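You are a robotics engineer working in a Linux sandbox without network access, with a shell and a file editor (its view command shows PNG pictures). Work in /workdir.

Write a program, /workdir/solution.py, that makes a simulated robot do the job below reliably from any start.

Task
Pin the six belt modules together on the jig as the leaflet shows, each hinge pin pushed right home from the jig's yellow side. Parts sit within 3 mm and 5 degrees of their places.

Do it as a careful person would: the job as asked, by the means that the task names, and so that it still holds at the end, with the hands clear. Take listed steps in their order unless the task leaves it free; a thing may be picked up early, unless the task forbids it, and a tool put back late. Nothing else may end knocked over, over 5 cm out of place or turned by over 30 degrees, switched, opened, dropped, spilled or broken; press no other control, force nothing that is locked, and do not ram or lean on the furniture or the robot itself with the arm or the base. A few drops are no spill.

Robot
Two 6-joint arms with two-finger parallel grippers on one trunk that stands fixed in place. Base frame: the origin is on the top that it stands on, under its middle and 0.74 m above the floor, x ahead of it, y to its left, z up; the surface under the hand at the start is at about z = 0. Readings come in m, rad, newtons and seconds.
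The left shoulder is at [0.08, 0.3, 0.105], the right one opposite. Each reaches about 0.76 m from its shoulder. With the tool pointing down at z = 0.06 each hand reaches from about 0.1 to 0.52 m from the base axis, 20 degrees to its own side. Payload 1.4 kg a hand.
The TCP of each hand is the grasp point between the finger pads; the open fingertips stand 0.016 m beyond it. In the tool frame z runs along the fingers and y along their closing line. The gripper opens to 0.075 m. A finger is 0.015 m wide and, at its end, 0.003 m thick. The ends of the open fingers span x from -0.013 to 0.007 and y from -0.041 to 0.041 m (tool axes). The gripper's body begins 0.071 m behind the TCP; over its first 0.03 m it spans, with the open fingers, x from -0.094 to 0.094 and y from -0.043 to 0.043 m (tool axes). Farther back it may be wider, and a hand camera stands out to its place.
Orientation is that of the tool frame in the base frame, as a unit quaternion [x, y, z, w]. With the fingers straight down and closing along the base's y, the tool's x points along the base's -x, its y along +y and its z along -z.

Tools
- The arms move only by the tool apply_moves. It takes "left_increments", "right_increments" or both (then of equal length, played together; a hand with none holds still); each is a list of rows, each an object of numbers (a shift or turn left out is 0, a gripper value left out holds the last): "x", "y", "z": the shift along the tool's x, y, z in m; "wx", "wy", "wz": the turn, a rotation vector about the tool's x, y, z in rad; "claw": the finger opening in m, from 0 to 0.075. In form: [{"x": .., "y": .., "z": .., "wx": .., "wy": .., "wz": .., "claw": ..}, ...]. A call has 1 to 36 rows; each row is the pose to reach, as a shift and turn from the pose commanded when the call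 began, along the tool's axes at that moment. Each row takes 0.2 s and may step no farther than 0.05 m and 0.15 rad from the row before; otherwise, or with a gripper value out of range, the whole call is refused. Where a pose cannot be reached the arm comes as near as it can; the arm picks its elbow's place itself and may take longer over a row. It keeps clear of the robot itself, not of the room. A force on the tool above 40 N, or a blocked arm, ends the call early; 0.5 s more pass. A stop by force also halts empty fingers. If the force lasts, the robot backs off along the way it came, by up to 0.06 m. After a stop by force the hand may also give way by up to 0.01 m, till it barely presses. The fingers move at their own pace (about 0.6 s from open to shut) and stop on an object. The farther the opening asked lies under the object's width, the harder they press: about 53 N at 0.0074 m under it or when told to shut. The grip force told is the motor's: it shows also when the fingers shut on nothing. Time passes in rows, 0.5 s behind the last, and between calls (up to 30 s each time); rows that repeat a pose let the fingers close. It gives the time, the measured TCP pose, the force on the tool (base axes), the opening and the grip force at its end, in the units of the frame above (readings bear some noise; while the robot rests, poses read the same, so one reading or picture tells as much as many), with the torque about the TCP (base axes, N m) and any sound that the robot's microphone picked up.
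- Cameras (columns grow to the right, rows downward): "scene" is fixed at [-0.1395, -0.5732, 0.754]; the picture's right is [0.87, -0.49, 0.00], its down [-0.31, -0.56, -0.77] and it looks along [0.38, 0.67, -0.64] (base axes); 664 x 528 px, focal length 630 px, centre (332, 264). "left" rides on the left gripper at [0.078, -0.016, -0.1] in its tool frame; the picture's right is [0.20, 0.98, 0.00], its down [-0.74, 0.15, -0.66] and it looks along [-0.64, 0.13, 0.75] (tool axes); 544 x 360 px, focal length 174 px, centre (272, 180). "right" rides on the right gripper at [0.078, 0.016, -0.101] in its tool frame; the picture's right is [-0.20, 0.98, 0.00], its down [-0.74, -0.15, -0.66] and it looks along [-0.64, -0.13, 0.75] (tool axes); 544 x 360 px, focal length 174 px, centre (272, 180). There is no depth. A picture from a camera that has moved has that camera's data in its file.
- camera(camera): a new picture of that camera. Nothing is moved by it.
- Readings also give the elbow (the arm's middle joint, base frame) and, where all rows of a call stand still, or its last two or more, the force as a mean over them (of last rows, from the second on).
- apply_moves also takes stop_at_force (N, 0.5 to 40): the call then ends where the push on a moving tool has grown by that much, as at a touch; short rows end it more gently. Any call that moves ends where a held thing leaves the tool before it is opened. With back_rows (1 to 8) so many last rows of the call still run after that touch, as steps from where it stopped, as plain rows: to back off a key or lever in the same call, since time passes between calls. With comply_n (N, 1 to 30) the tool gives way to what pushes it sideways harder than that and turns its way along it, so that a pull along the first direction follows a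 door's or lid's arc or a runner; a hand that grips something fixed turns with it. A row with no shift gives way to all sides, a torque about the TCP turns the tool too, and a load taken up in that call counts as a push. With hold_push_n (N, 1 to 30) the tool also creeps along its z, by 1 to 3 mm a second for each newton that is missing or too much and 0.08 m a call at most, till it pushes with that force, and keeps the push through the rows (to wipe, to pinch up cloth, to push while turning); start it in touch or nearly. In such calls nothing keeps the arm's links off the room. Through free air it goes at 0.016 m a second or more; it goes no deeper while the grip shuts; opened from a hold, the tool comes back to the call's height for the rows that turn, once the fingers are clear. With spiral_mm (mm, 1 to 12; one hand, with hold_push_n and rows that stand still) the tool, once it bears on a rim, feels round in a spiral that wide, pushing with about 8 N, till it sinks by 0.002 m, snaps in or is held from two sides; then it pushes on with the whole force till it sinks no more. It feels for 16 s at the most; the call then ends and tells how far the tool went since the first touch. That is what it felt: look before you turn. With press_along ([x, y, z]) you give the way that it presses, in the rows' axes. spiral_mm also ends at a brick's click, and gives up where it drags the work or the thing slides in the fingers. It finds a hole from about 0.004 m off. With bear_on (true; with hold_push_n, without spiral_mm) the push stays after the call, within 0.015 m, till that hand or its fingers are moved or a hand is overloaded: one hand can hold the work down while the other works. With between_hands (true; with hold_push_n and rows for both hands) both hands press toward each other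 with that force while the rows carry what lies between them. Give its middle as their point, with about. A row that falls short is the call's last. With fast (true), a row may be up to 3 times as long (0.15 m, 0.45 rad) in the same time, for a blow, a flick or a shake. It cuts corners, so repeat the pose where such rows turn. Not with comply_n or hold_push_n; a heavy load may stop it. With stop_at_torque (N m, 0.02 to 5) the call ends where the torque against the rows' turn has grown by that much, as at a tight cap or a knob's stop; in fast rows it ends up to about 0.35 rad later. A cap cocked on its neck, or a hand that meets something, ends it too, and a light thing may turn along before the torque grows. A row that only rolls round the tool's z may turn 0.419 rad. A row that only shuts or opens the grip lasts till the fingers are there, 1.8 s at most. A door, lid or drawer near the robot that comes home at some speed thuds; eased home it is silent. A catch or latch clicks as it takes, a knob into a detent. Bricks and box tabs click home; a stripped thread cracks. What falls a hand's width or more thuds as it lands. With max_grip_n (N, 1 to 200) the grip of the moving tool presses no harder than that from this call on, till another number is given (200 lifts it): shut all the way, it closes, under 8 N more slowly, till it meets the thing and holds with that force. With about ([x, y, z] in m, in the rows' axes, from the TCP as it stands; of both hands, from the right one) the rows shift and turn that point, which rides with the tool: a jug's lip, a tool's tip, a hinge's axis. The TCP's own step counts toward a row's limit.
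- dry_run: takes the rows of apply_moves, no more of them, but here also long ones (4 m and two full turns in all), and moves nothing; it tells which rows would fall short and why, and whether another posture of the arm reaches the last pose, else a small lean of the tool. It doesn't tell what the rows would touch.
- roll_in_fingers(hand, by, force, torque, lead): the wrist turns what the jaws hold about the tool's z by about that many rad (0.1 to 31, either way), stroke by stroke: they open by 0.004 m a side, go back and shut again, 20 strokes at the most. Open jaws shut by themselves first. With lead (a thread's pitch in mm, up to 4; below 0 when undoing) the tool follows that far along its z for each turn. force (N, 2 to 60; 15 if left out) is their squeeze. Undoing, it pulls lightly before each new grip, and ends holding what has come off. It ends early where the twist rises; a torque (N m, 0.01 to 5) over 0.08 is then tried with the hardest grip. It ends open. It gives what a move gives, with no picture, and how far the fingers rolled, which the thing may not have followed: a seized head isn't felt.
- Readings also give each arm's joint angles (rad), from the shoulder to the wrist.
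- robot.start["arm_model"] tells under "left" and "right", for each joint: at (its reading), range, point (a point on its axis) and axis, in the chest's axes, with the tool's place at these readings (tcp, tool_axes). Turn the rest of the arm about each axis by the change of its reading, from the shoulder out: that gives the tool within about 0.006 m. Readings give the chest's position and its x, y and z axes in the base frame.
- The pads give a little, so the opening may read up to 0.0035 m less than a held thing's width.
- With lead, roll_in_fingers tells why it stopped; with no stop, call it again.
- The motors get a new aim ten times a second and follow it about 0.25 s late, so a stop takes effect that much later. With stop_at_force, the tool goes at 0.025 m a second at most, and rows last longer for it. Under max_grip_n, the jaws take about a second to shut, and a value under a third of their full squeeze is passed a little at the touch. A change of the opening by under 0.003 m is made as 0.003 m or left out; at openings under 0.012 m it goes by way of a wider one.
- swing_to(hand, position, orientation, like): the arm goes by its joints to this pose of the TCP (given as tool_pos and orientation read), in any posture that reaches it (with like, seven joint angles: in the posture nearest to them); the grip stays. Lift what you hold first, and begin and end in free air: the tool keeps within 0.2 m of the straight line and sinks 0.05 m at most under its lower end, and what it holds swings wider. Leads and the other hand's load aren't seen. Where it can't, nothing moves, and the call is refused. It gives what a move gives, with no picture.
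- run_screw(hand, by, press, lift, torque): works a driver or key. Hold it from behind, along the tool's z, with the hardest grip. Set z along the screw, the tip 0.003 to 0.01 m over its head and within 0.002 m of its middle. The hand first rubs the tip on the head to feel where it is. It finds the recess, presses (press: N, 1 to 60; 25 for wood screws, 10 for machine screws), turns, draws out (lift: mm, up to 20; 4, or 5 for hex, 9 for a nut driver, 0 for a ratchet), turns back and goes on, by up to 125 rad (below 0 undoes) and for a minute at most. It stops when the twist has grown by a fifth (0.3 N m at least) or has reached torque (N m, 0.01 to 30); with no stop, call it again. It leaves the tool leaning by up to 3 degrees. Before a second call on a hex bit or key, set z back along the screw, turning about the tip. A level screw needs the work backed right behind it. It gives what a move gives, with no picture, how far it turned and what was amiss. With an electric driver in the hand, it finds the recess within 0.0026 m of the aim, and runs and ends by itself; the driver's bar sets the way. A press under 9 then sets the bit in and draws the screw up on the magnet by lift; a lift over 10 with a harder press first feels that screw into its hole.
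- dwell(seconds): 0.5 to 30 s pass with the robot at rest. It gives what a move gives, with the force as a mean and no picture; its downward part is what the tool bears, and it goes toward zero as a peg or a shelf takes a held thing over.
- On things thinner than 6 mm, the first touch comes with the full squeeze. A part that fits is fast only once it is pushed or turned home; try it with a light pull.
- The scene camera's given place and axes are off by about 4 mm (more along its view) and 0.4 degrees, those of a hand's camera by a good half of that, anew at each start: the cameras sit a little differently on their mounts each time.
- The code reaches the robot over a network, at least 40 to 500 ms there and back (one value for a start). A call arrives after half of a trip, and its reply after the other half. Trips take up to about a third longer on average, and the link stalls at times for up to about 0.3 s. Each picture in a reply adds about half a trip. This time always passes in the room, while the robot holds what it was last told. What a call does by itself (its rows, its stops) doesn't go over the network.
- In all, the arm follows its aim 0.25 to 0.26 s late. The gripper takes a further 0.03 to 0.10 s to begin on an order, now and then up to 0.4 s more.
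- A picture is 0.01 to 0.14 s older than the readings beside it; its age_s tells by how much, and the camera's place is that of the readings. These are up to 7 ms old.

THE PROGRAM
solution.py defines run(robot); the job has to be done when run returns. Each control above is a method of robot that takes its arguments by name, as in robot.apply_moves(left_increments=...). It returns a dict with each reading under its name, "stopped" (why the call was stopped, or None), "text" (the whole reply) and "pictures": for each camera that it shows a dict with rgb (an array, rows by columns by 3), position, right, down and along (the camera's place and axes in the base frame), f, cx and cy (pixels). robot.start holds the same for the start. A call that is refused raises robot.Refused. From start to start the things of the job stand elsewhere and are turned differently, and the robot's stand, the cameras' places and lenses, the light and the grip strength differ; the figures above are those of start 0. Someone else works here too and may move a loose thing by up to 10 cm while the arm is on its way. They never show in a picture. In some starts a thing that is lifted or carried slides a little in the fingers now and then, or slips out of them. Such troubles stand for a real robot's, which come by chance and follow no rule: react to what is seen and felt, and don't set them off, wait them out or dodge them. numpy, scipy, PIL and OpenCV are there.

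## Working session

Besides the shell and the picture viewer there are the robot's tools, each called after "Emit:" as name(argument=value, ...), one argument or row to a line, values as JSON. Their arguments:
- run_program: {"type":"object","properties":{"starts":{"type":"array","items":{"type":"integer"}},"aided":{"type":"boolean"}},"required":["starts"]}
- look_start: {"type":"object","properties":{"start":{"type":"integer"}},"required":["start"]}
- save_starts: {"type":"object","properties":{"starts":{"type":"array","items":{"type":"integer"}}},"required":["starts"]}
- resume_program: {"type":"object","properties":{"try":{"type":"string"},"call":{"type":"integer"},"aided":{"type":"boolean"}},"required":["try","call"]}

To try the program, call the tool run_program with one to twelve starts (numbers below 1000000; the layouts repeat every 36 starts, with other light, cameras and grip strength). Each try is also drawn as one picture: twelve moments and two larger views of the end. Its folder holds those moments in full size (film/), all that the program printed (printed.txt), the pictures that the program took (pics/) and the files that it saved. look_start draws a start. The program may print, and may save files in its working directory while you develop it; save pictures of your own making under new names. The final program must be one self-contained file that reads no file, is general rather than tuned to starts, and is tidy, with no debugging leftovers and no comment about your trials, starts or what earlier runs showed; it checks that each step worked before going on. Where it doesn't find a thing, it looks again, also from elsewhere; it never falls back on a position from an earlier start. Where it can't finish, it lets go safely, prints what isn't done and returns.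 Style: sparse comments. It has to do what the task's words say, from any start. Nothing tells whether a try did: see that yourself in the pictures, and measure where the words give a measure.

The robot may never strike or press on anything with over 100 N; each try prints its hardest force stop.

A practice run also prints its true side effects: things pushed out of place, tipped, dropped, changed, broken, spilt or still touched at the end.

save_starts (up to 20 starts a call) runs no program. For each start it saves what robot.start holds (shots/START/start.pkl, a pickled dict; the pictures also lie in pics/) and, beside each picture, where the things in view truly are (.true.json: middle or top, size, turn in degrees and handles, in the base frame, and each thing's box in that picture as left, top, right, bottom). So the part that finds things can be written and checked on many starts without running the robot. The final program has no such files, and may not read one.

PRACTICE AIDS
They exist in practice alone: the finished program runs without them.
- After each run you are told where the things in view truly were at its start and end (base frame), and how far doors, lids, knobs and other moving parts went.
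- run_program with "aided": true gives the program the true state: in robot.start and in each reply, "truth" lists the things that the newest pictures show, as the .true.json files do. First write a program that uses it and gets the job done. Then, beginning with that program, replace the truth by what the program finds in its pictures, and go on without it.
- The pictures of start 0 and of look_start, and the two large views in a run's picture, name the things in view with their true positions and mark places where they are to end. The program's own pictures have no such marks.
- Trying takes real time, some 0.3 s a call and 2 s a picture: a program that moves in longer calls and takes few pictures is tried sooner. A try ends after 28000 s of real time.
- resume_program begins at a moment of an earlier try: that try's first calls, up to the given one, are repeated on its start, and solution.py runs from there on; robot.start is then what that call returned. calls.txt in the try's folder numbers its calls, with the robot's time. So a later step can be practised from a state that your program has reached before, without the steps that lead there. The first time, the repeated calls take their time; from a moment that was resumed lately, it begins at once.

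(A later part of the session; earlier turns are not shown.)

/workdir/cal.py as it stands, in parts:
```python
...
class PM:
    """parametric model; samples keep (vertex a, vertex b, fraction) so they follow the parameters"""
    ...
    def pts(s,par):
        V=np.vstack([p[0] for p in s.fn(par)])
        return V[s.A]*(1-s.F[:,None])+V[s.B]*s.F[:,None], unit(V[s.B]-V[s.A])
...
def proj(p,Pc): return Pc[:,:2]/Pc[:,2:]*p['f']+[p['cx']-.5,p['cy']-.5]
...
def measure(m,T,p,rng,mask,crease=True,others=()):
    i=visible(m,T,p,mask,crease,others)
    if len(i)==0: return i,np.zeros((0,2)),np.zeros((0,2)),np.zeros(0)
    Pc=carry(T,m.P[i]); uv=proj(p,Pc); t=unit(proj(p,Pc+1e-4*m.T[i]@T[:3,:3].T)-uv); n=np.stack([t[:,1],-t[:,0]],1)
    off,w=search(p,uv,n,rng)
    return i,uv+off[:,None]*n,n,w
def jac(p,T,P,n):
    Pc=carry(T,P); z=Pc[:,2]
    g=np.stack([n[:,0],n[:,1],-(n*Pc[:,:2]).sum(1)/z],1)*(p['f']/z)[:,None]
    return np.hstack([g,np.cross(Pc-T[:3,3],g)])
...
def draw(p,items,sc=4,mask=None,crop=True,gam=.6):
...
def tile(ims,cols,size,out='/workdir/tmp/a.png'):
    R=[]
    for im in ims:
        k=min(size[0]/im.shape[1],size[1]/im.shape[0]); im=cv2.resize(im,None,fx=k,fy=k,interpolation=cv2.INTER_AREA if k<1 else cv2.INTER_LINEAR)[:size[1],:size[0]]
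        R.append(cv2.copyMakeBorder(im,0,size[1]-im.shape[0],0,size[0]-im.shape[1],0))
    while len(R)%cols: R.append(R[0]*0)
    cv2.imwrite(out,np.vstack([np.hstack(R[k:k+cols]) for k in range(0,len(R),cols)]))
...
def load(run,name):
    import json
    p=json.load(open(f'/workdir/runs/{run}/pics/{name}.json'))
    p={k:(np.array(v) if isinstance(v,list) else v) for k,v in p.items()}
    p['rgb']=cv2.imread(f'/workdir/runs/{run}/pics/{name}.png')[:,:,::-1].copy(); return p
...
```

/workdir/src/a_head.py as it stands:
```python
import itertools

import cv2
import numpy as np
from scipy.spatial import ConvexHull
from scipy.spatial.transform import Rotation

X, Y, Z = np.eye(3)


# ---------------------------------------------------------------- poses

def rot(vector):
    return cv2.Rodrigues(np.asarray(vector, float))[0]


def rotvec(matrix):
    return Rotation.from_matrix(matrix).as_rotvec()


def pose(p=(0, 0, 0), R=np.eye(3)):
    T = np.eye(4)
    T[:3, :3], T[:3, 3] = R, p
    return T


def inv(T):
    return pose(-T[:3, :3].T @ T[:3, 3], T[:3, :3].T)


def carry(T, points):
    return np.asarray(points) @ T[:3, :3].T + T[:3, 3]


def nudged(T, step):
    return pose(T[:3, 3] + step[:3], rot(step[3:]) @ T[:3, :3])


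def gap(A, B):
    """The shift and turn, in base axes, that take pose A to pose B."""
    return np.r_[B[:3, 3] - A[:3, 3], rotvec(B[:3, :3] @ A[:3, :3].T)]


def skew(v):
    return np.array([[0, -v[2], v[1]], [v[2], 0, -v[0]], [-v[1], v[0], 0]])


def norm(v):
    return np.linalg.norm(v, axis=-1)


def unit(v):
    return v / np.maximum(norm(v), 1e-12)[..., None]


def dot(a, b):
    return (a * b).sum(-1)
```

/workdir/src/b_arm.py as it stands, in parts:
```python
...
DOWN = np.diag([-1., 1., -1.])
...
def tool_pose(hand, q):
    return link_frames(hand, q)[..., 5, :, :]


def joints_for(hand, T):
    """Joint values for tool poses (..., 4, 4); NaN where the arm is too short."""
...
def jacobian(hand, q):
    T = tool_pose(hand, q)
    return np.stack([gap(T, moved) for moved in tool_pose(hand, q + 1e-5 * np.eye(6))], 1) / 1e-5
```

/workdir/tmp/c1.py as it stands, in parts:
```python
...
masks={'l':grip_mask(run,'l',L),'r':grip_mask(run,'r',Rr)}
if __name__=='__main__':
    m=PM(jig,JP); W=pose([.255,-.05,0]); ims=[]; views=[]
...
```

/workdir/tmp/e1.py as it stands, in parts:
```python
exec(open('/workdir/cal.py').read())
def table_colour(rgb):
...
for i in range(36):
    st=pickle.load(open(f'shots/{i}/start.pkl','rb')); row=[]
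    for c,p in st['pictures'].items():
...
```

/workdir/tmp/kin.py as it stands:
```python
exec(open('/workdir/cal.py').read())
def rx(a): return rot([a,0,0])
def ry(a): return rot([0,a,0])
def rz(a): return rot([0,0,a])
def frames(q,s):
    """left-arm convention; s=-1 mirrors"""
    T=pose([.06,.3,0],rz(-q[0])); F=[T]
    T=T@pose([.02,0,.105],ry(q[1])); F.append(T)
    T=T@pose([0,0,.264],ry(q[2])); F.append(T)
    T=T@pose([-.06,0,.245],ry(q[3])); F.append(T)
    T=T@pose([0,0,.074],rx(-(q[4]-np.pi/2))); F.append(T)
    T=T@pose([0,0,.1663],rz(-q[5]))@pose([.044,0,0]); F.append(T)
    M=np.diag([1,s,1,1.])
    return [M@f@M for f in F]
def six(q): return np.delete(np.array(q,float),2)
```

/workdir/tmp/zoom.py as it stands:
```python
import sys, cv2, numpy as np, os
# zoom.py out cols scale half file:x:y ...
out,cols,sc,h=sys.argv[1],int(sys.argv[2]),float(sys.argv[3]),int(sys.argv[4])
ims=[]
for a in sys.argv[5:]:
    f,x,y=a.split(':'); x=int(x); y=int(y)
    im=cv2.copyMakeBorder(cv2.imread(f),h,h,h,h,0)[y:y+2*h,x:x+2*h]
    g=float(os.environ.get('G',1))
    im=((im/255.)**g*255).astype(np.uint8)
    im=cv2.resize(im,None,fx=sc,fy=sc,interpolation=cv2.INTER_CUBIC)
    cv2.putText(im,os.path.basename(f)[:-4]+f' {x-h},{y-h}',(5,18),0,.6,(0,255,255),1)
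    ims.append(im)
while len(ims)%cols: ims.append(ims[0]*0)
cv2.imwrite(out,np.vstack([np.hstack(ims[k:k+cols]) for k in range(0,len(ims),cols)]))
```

View /workdir/tmp/a.png

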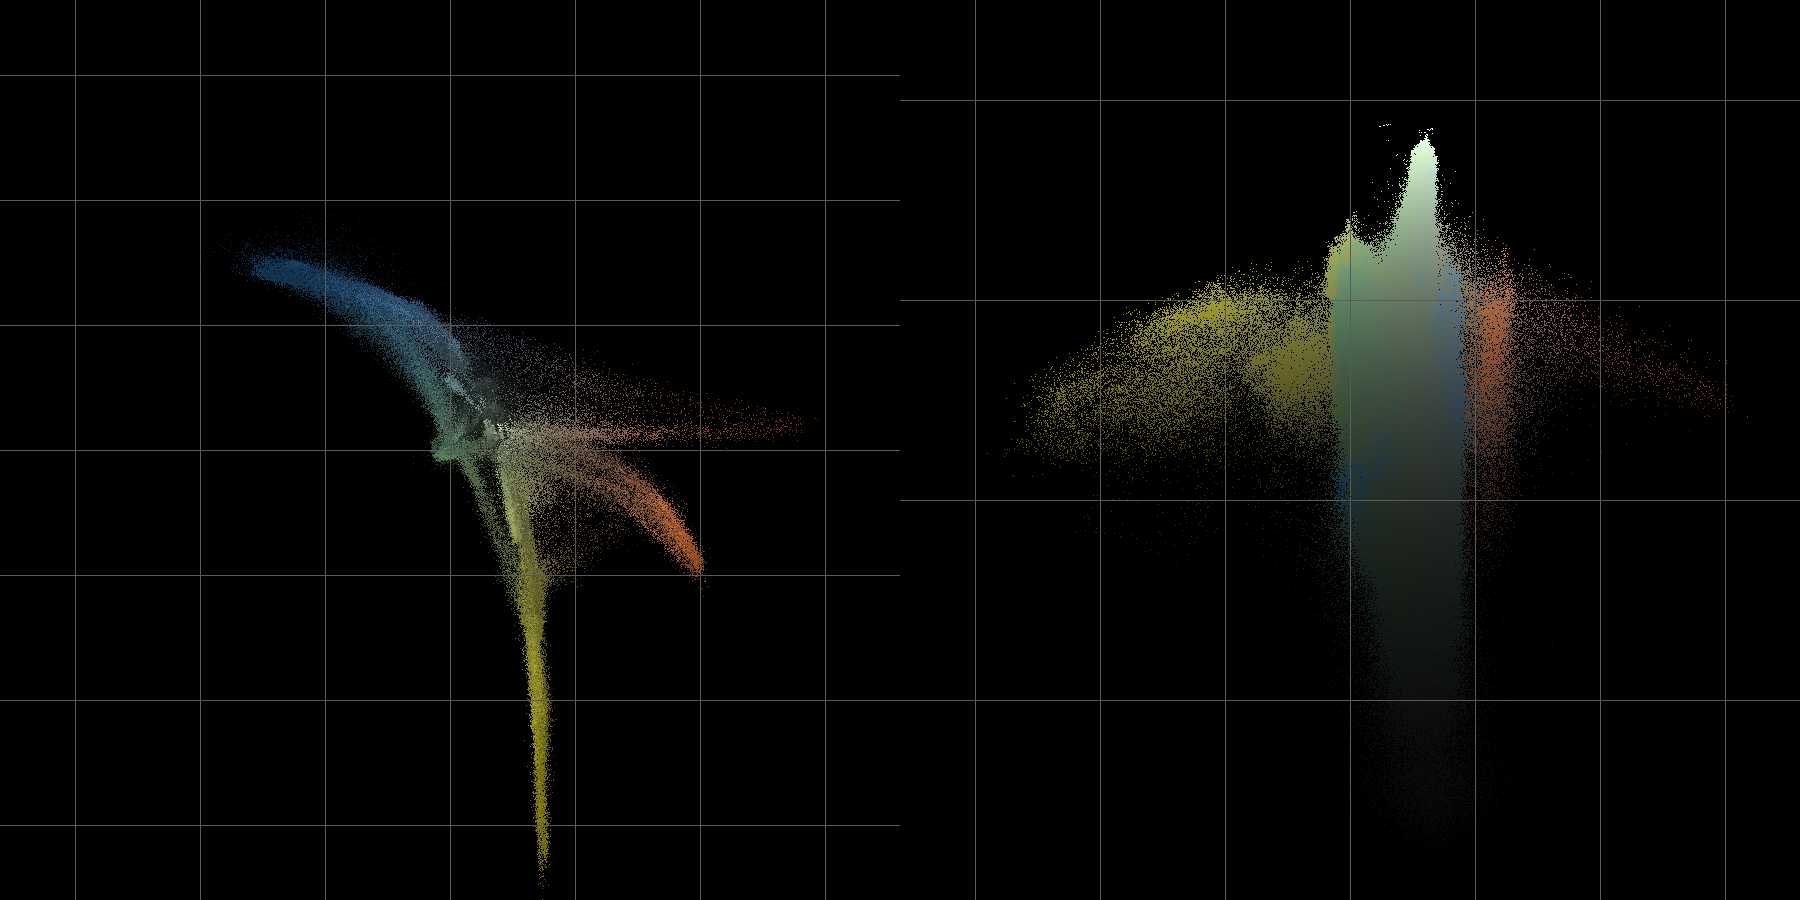

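View /workdir/tmp/b.png

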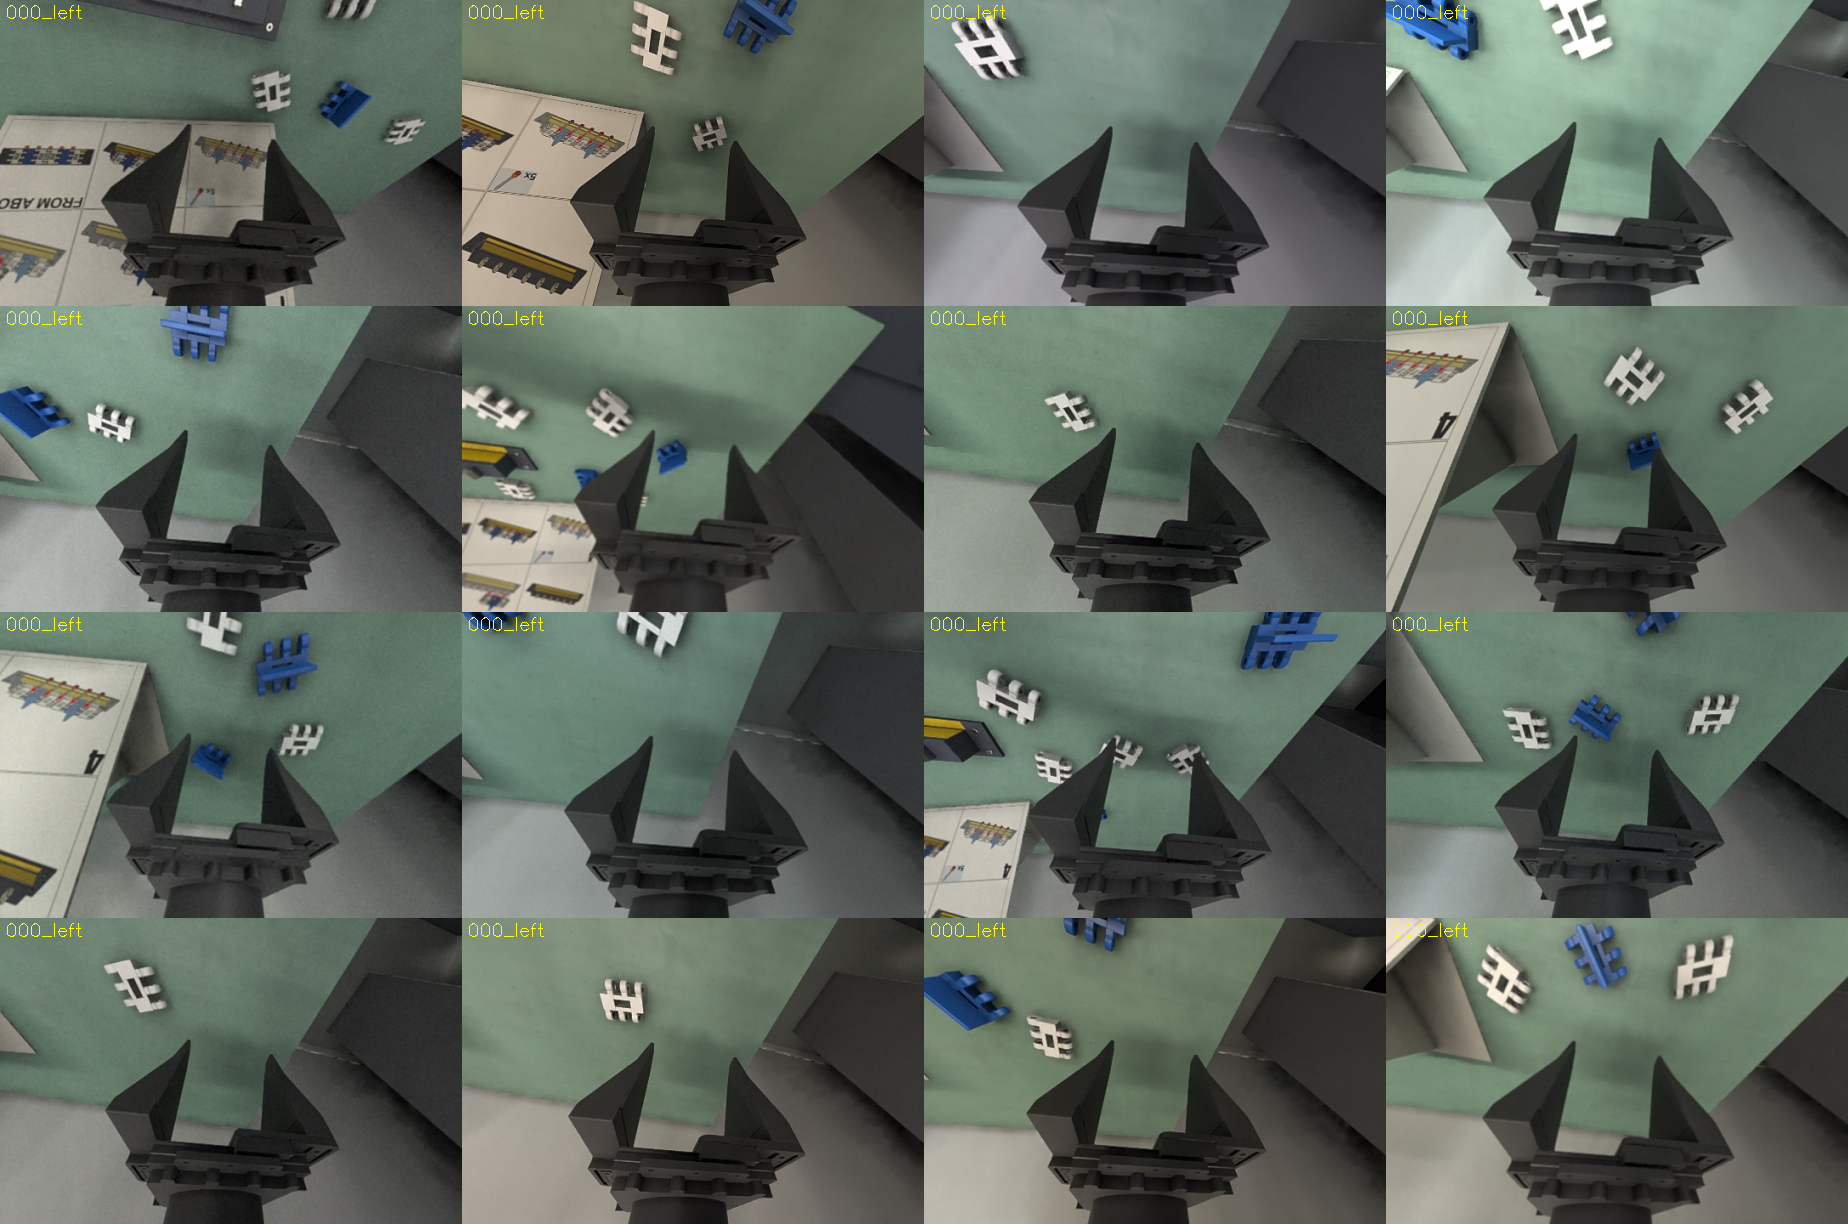

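```bash
cd /workdir; ls runs/005_start13/pics | grep png | tr '\n' ' '; python - <<'EOF'
import pickle
log=pickle.load(open('/workdir/runs/005_start13/log.pkl','rb'))
for k,(t,r) in enumerate(log):
    if t[0]=='step' and 'claw' in t[2]: print(k,t,r['left_width'],r['right_width'])
EOF
```

```text
000_left.png 000_right.png 000_scene.png 003_left.png 010_left.png 015_left.png 019_left.png 024_left.png 029_left.png 034_left.png 038_left.png 043_left.png 048_left.png 052_left.png 057_left.png 062_left.png 066_left.png 071_left.png 076_left.png 080_left.png 085_left.png 090_left.png 094_left.png 099_left.png 104_left.png 108_left.png 113_left.png 118_left.png 123_left.png 129_left.png 135_left.png 141_left.png 147_left.png 152_left.png 158_left.png 164_left.png 169_left.png 175_left.png 181_left.png 186_left.png 188_left.png 191_left.png 193_left.png 195_left.png 197_left.png 199_left.png 202_left.png 204_left.png 206_left.png 208_left.png 210_left.png 213_left.png 216_left.png 219_right.png 221_right.png 224_right.png 226_right.png 228_right.png 230_right.png 232_right.png 234_right.png 237_right.png 239_right.png 241_right.png 243_right.png 245_right.png 248_right.png 250_right.png 252_right.png 162 ('step', 'left', {'claw': 0.06}) 0.0601 0.075
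164 ('step', 'left', {'claw': 0.054}) 0.0539 0.075
166 ('step', 'left', {'claw': 0.04}) 0.04 0.075
168 ('step', 'left', {'claw': 0.025}) 0.0251 0.075
170 ('step', 'left', {'claw': 0.012}) 0.0121 0.075
172 ('step', 'left', {'claw': 0.0}) 0.0 0.075
174 ('step', 'left', {'claw': 0.075}) 0.075 0.075
211 ('step', 'right', {'claw': 0.054}) 0.075 0.0539
213 ('step', 'right', {'claw': 0.025}) 0.075 0.0251
215 ('step', 'right', {'claw': 0.012}) 0.075 0.0121
217 ('step', 'right', {'claw': 0.0}) 0.075 0.0
219 ('step', 'right', {'claw': 0.075}) 0.075 0.075
```

```bash
cd /workdir; P=runs/005_start13/pics; G=0.5 python tmp/zoom.py tmp/a.png 3 3 100 $P/199_left.png:270:210 $P/188_left.png:270:210 $P/191_left.png:270:210 $P/193_left.png:270:210 $P/195_left.png:270:210 $P/197_left.png:270:210 $P/243_right.png:270:210 $P/245_right.png:270:210 $P/248_right.png:270:210
```

```text
(no output)
```

View /workdir/tmp/a.png

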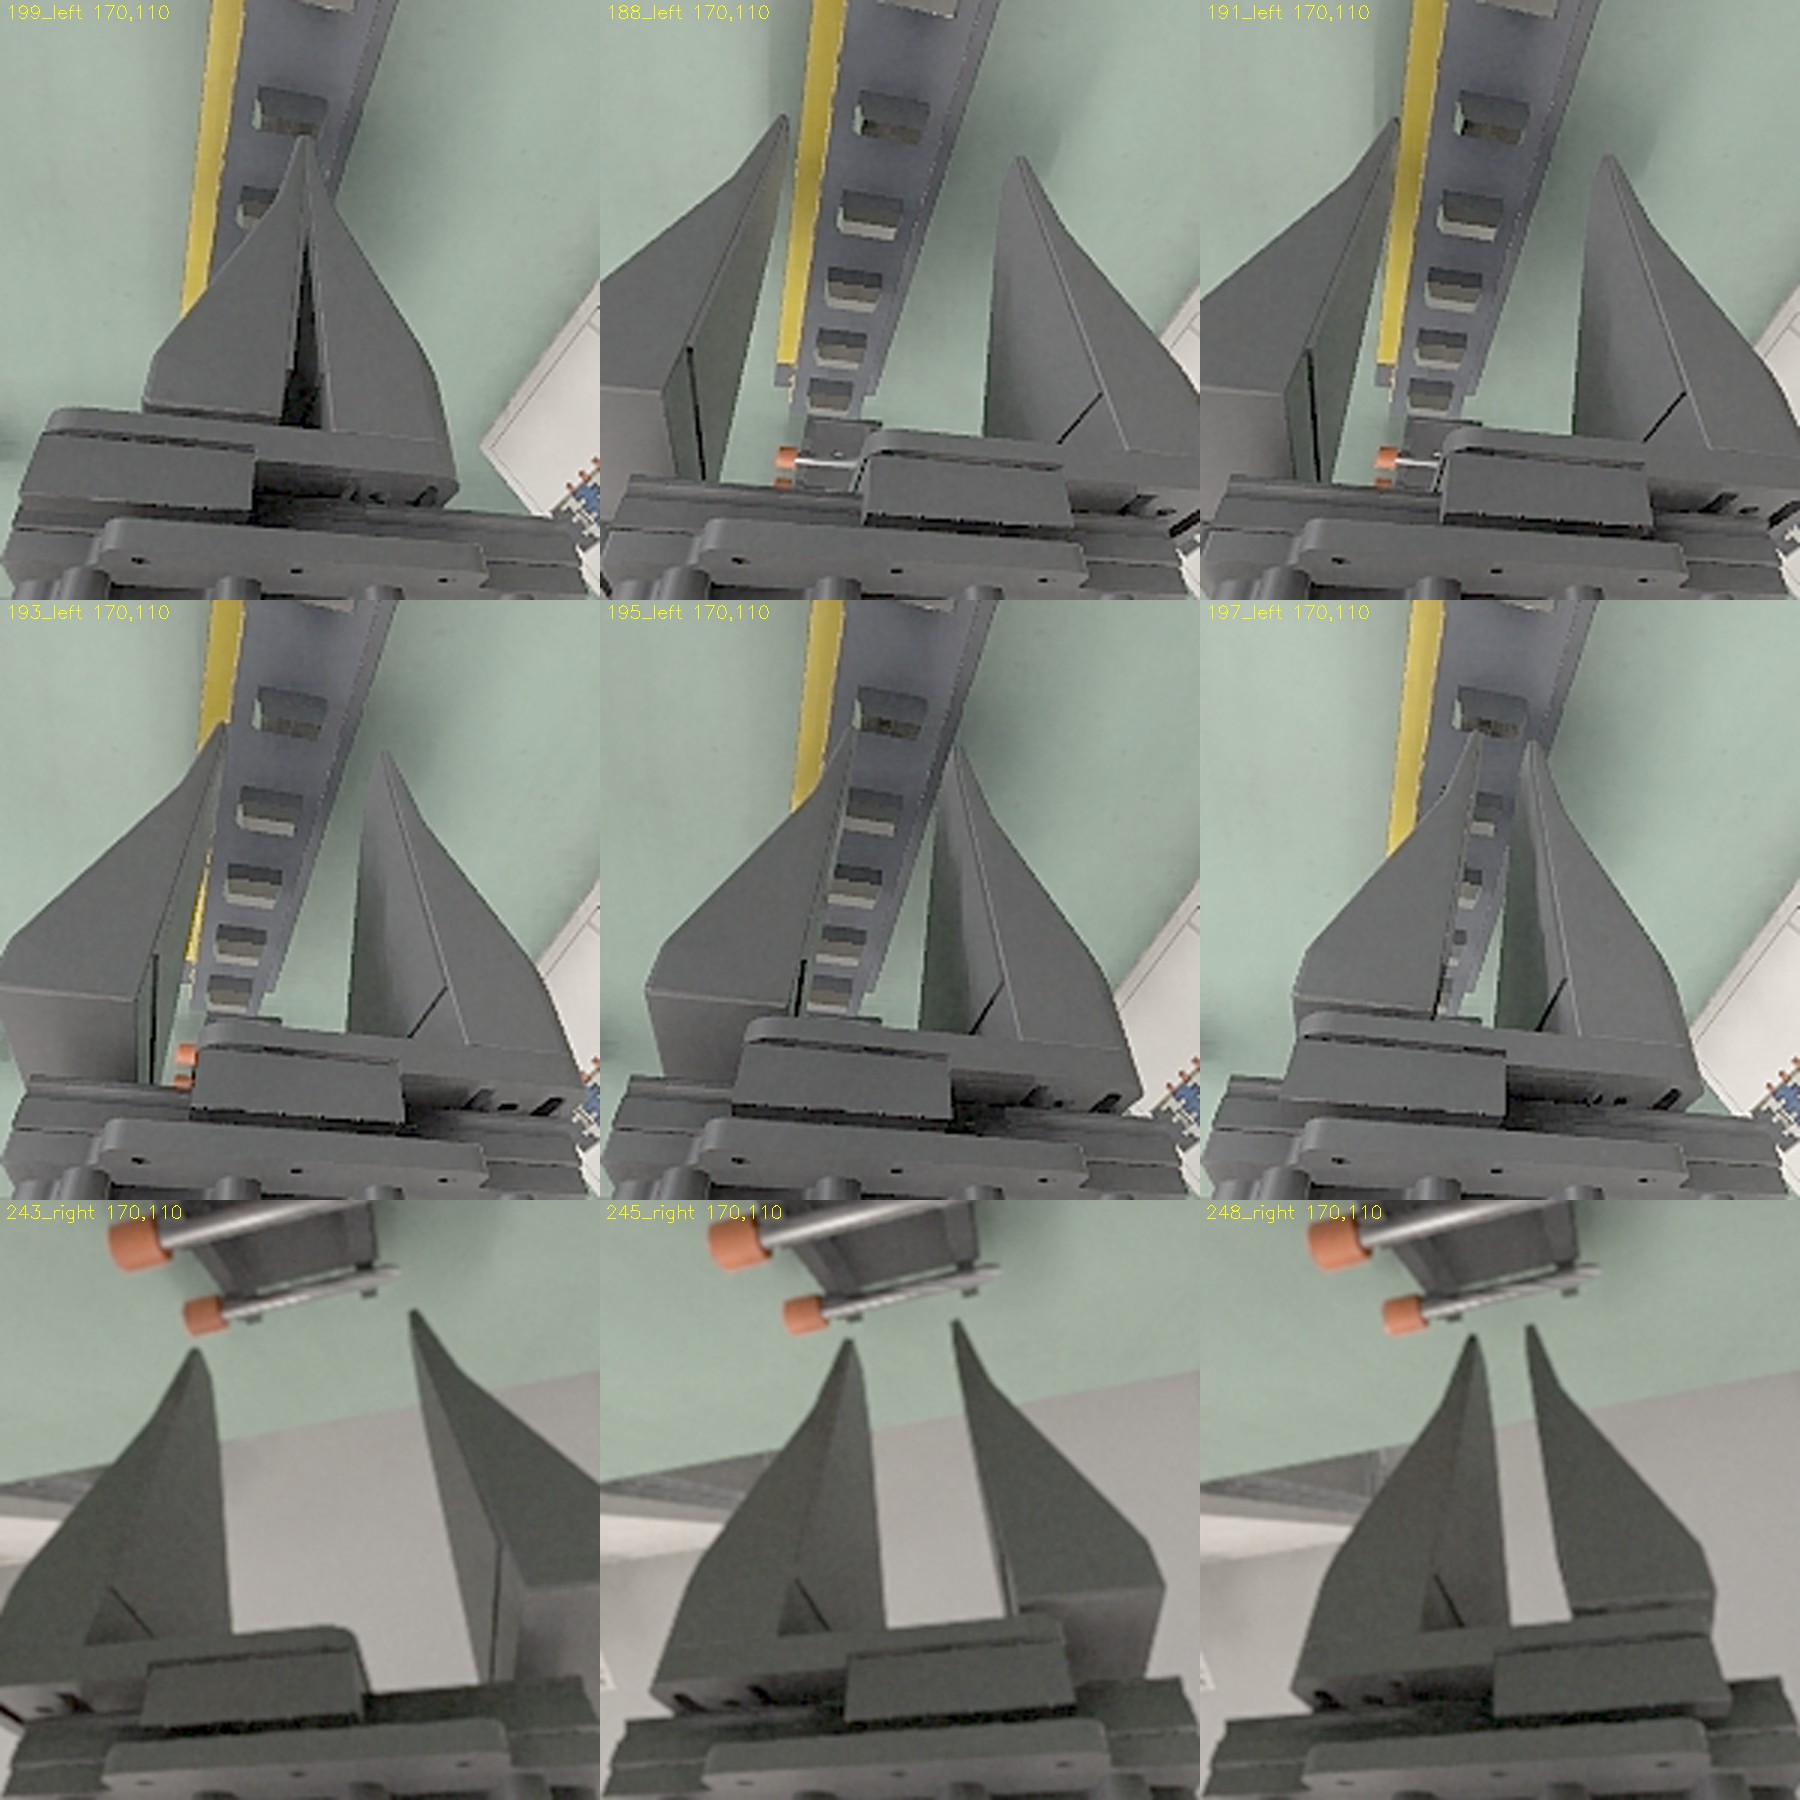

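```bash
cd /workdir; cat > tmp/f1.py <<'EOF'
exec(open('/workdir/cal.py').read())
FP=dict(x0=6,z0=15.5,t0=2,r0=-7,zr=15, x1=6,z1=-10,t1=6.5,i1=.7,r1=-22,j1=.7, x2=6,z2=-50,t2=23,i2=2,r2=-45,j2=2,i0=0,j0=0,z3=-58,t3=24.5,x3=6,i3=2.5,r3=-50,j3=2.5)
def finger(q):
    q={k:v*1e-3 for k,v in q.items()}
    def sec(k):
        x,z,t,i,r,j=[q[a+str(k)] for a in 'xztirj']; zr=q['zr'] if k==0 else z
        return [(x,i,z),(x,t,z),(r,j,zr),(r,j+q['t0'],zr)]
    return [np.array(sec(k)+sec(k+1)) for k in range(3)]
def fingers(w):
    def fn(q): return [((V+[0,w/2,0])*[1,s,1],0) for s in (1,-1) for V in finger(q)]
    return fn
def mount(h):
    M=np.array([[0.2035,-0.7386,-0.6427,0.078],[0.9791,0.1535,0.1337,-0.016],[0,-0.6564,0.7544,-0.101],[0,0,0,1]])
    if h=='right': M=np.diag([1,-1,1,1])@M@np.diag([-1,1,1,1])
    U,_,Vt=np.linalg.svd(M[:3,:3]); return pose(M[:3,3],U@Vt)
if __name__=='__main__':
  groups=[]
  groups.append(['left',[(load('005_start13',n+'_left'),w) for n,w in (('186',.075),('188',.06),('191',.054),('193',.04),('195',.025),('197',.012),('199',0))]])
  groups.append(['right',[(load('005_start13',n+'_right'),w) for n,w in (('241',.075),('243',.054),('245',.025),('248',.012),('250',0))]])
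  for i in range(36):
    st=pickle.load(open(f'shots/{i}/start.pkl','rb'))
    for h in ('left','right'): groups.append([h,[(st['pictures'][h],.075)]])
  mk=np.zeros((360,544),bool); mk[238:]=1
  for g in groups: g.append(inv(mount(g[0])))
  par=dict(FP); free=[k for k in par if k not in('i0','z3')]
  def cost(m,T,p,rng):
    i,tg,n,w=measure(m,T,p,rng,mk,crease=True); r=((tg-proj(p,carry(T,m.P[i])))*n).sum(1); return i,r,n,w,jac(p,T,m.P[i],n)
  for it,rng in enumerate((7,6,5,4,3,3,2,2,2,1.5,1.5)):
    ms={}
    for w in (.075,.06,.054,.04,.025,.012,0):
        m=PM(fingers(w),par,.002); ms[w]=(m,[(m.pts({**par,k:par[k]+.01})[0]-m.P)/.01 for k in free])
    H=np.eye(len(free))/3**2; b=np.array([FP[k]-par[k] for k in free])/3**2; S=[]
    for g in groups:
        h,views,T=g; pr=np.diag(np.repeat([1/.002**2,1/.004**2],3)); wt=.25 if len(views)==1 else 1
        for _ in range(2):
            A=pr.copy(); a=pr@gap(T,inv(mount(h))); Bm=0; Hk=0; bk=0; sc=[]
            for p,w in views:
                m,D=ms[w]; i,r,n,w_,J=cost(m,T,p,rng); ww=wt*w_/(1+(r/(.3*rng))**2)
                K=np.stack([(J[:,:3]*(d[i]@T[:3,:3].T)).sum(1) for d in D],1)
                A+=J.T@(J*ww[:,None]); a+=J.T@(ww*r); Bm=Bm+J.T@(K*ww[:,None]); Hk=Hk+K.T@(K*ww[:,None]); bk=bk+K.T@(ww*r); sc.append((w_*(abs(r)<.7)).mean())
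            T=nudged(T,np.linalg.solve(A,a))
        g[2]=T; H+=Hk-Bm.T@np.linalg.solve(A,Bm); b+=bk-Bm.T@np.linalg.solve(A,a); S.append(np.mean(sc))
    for k,x in zip(free,np.linalg.solve(H,b)): par[k]+=x
    print(rng,np.round(S[:2],2),np.mean(S))
  print({k:(round(float(par[k]),1),round(float(s),1)) for k,s in zip(free,np.sqrt(np.diag(np.linalg.inv(H))))})
  E=np.array([gap(mount(g[0]),inv(g[2])) for g in groups])*1e3; print(E[::2].mean(0),E[1::2].mean(0),E.std(0))
  pickle.dump(par,open('tmp/fp.pkl','wb'))
  ims=[draw(p,[(PM(fingers(w),par,.002),g[2])],4,mk) for g in groups[:4] for p,w in g[1]]
  tile(ims[1:13],4,(480,400))
EOF
time python tmp/f1.py
```

```text
7 [0.29 0.4 ] 0.2736953
6 [0.45 0.55] 0.516131
5 [0.51 0.54] 0.5863085
4 [0.52 0.53] 0.59890187
3 [0.54 0.55] 0.6107206
3 [0.55 0.55] 0.634553
2 [0.59 0.57] 0.65093577
2 [0.6  0.59] 0.65607595
2 [0.59 0.59] 0.6532871
1.5 [0.59 0.59] 0.65317607
1.5 [0.59 0.59] 0.65450215
{'x0': (6.0, 0.3), 'z0': (14.2, 0.3), 't0': (2.7, 0.1), 'r0': (-5.8, 0.5), 'zr': (13.3, 0.5), 'x1': (6.4, 0.3), 'z1': (-12.8, 0.4), 't1': (7.3, 0.1), 'i1': (0.7, 0.1), 'r1': (-29.6, 0.6), 'j1': (0.9, 0.1), 'x2': (6.4, 0.3), 'z2': (-54.5, 0.5), 't2': (24.8, 0.2), 'i2': (3.4, 0.1), 'r2': (-57.5, 1.8), 'j2': (2.3, 0.3), 'j0': (-0.0, 0.1), 't3': (25.7, 0.2), 'x3': (5.4, 0.5), 'i3': (3.0, 0.1), 'r3': (-50.1, 2.9), 'j3': (1.8, 1.5)}
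[ 0.34 -0.4  -0.25 -0.22 -0.1   0.15] [-0.11  0.3   0.43 -0.07  0.02 -0.17] [1.61 1.33 1.66 0.96 0.42 0.78]
real	0m5.630s
user	0m5.489s
sys	0m0.380s
```

View /workdir/tmp/a.png

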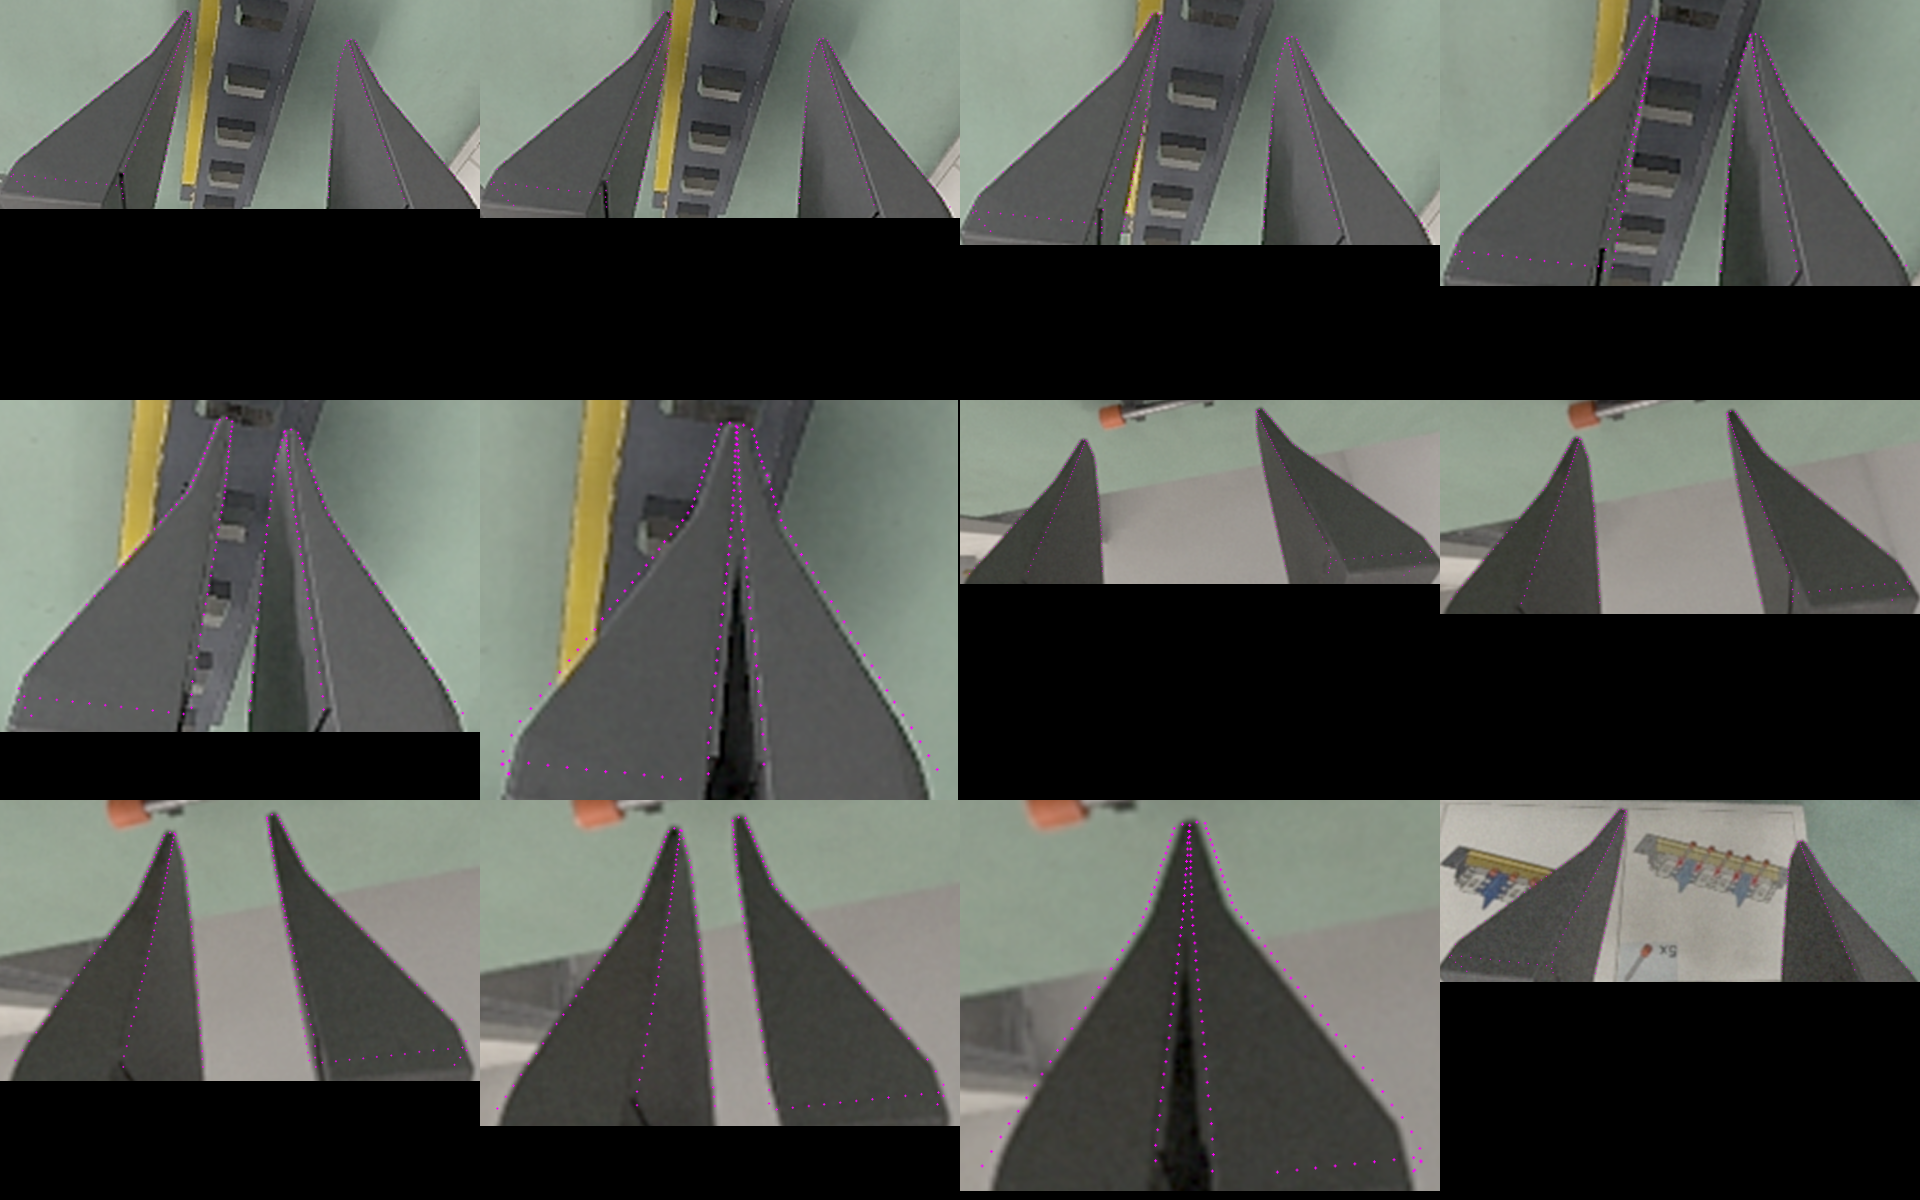

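```bash
cd /workdir; cat > tmp/d2.py <<'EOF'
exec(open('/workdir/tmp/kin.py').read())
exec(open('/workdir/src/b_arm.py').read())
log=pickle.load(open('runs/005_start13/log.pkl','rb'))
L=[];Tq=[]
for tag,r in log[1:]:
    if tag[0]=='swing' and tag[1]=='left': cmd=pose(tag[2],tag[3])
    elif tag[0]=='step' and tag[1]=='left':
        k=tag[2]; cmd=cmd@pose([k.get(a,0) for a in 'xyz'],rot([k.get(a,0) for a in ('wx','wy','wz')]))
    else: continue
    qc=joints_for('left',cmd); q=six(r['left_joint angles'])
    L.append(qc-q); Tq.append(jacobian('left',q).T@np.r_[r['left_wrist_force'],r['left_torque']])
L=np.array(L);Tq=np.array(Tq)
for j in range(6): print(j,np.polyfit(L[:,j],Tq[:,j],1),np.corrcoef(L[:,j],Tq[:,j])[0,1],Tq[:,j].std())
EOF
python tmp/d2.py
cat src/a_head.py src/b_arm.py > solution.py; cat >> solution.py <<'EOF'

def run(robot):
    import time
    np.set_printoptions(precision=1,suppress=True,linewidth=200)
    h='left'; rng=np.random.default_rng(0)
    S={}
    def send(poses,**k):
        rows=[]
        for T in poses:
            D=inv(S['cmd'])@T
            rows.append(dict(zip(('x','y','z','wx','wy','wz'),map(float,np.r_[D[:3,3],rotvec(D[:3,:3])]))))
        if 'claw' in k: rows[0]['claw']=k.pop('claw')
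        t=time.time()
        r=robot.apply_moves(left_increments=rows,**k); S['cmd']=poses[-1]; S['t']=time.time()-t
        S['T']=pose(r[h+'_tool_pos'],Rotation.from_quat(r[h+'_orientation']).as_matrix()); S['r']=r
        return r
    def swing(T):
        robot.swing_to(hand=h,position=list(map(float,T[:3,3])),orientation=list(map(float,Rotation.from_matrix(T[:3,:3]).as_quat()))); S['cmd']=T
    T0=pose([.27,.2,.1],DOWN); swing(T0); q0=joints_for(h,T0)
    base=np.array([.6,1,1,1,.8,.8])
    def dith(amp,n,rep,end=.3): return [base*amp*(1-(1-end)*k/(n-1))*(-1)**k for k in range(n) for _ in range(rep)]+[np.zeros(6)]
    for name,pat in (('plain',[np.zeros(6)]),('hold',[np.zeros(6)]*6),('d16x1',dith(.03,16,1)),('d10x1',dith(.04,10,1,.2)),('d8x2',dith(.016,8,2)),('d14x2',dith(.014,14,2,.2)),('d8x3',dith(.013,8,3,.2))):
        E=[];G=[]
        for k in range(8):
            q=q0+rng.normal(size=6)*.02
            send([tool_pose(h,q)]+[tool_pose(h,q+d) for d in pat])
            E.append((joints_for(h,S['T'])-q)*1e3); G.append(gap(S['cmd'],S['T'])*1e3)
        print(name,'t',round(S['t'],2),'joint',np.mean(E,0),np.std(E,0),'tcp',np.mean(G,0),np.std(G,0))
    T=pose([.25,.28,.05],DOWN); send([T0,T0,pose([.26,.24,.1],DOWN),pose([.25,.28,.1],DOWN),pose([.25,.28,.075],DOWN),T],claw=0.)
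    for z in np.arange(.03,-.012,-.003):
        r=send([pose([.25,.28,z],DOWN)]); print(round(z*1e3),S['T'][:3,3]*1e3,(joints_for(h,S['cmd'])-joints_for(h,S['T']))*1e3,r['left_wrist_force'],r['left_torque'],r['stopped'])
        if r['stopped']: print(r['text']); break
    send([S['cmd']@pose([0,0,-.04])])
EOF
```

```text
0 [-21.33  -0.  ] -0.24177167779354214 0.226121985331399
1 [38.24 -0.02] 0.5130242939581783 0.39525172304349654
2 [-137.06   -0.21] -0.6405109449026029 1.010094559992029
3 [86.1  -0.09] 0.47932621739702 0.7235464558654063
4 [-1.22 -0.01] -0.02919079994863909 0.11063510695572552
5 [-3.27  0.01] -0.13923015699078892 0.09064407071543147
```

Emit:
run_program(
  starts=[13],
  aided=true,
)

```text
start 13: the program crashed; ended at 30 s after 18 calls; force stops 0; side effects: none; picture: runs/006_start13/film.png
truly, at the start (base frame, m): belt module middle [0.21, 0.149, 0.008], turned 53.0 degrees; flight module middle [0.304, 0.207, 0.022], turned 25.0 degrees; belt module middle [0.333, 0.11, 0.008], turned 117.0 degrees; belt module middle [0.164, 0.304, 0.008], turned 149.0 degrees; flight module middle [0.273, 0.398, 0.022], turned 51.0 degrees; belt module middle [0.376, 0.368, 0.008], turned -30.0 degrees; hinge pin middle [0.267, -0.253, 0.021], turned -90.0 degrees; hinge pin middle [0.267, -0.298, 0.021], turned -90.0 degrees; hinge pin middle [0.267, -0.339, 0.021], turned -90.0 degrees; hinge pin middle [0.267, -0.384, 0.021], turned -90.0 degrees; hinge pin middle [0.267, -0.425, 0.021], turned -90.0 degrees; leaflet middle [0.518, -0.022, 0.133], turned -86.0 degrees
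truly, at the end (base frame, m): belt module middle [0.21, 0.149, 0.008], turned 53.0 degrees; flight module middle [0.289, 0.262, 0.022], turned 23.0 degrees; belt module middle [0.333, 0.11, 0.008], turned 117.0 degrees; flight module middle [0.273, 0.398, 0.022], turned 51.0 degrees; belt module middle [0.376, 0.368, 0.008], turned -30.0 degrees; hinge pin middle [0.267, -0.253, 0.021], turned -90.0 degrees; hinge pin middle [0.267, -0.298, 0.021], turned -90.0 degrees; hinge pin middle [0.267, -0.339, 0.021], turned -90.0 degrees; hinge pin middle [0.267, -0.384, 0.021], turned -90.0 degrees; hinge pin middle [0.267, -0.425, 0.021], turned -90.0 degrees; leaflet middle [0.518, -0.022, 0.133], turned -86.0 degrees
plain t 0.8 joint [-3.3  4.6 -0.3 -1.6 -0.6 -3.8] [2.4 4.7 3.  4.  2.7 4. ] tcp [ 0.7  0.6 -1.   0.4  2.8 -0.5] [1.2 0.8 1.1 3.4 5.8 3.2]
hold t 1.2 joint [-1.8 -0.5  1.8 -1.8  0.3 -2. ] [4.6 3.4 3.6 5.  3.3 3.7] tcp [ 0.1  0.6 -0.4  0.1 -0.5 -0.2] [1.1 1.1 0.6 2.  4.9 5.3]
Traceback (most recent call last):
  File "solution.py", line 147, in run
    send([tool_pose(h,q)]+[tool_pose(h,q+d) for d in pat])
    ~~~~^^^^^^^^^^^^^^^^^^^^^^^^^^^^^^^^^^^^^^^^^^^^^^^^^^
  File "solution.py", line 135, in send
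    r=robot.apply_moves(left_increments=rows,**k); S['cmd']=poses[-1]; S['t']=time.time()-t
Refused: row 3 steps farther than a row can; nothing moved
```

```bash
cd /workdir; sed -i 's/base=np.array(\[.6,1,1,1,.8,.8\])/base=np.array([.6,1,-1,1,.8,.8])/; s/for name,pat in (.*$/for name,pat in (("d16x1",dith(.02,16,1)),("d10x1",dith(.025,10,1,.2)),("d8x2",dith(.014,8,2)),("d14x2",dith(.012,14,2,.2)),("d8x3",dith(.011,8,3,.2))):/; s/rng.normal(size=6)\*.02/rng.normal(size=6)*.012/' solution.py
```

```text
(no output)
```

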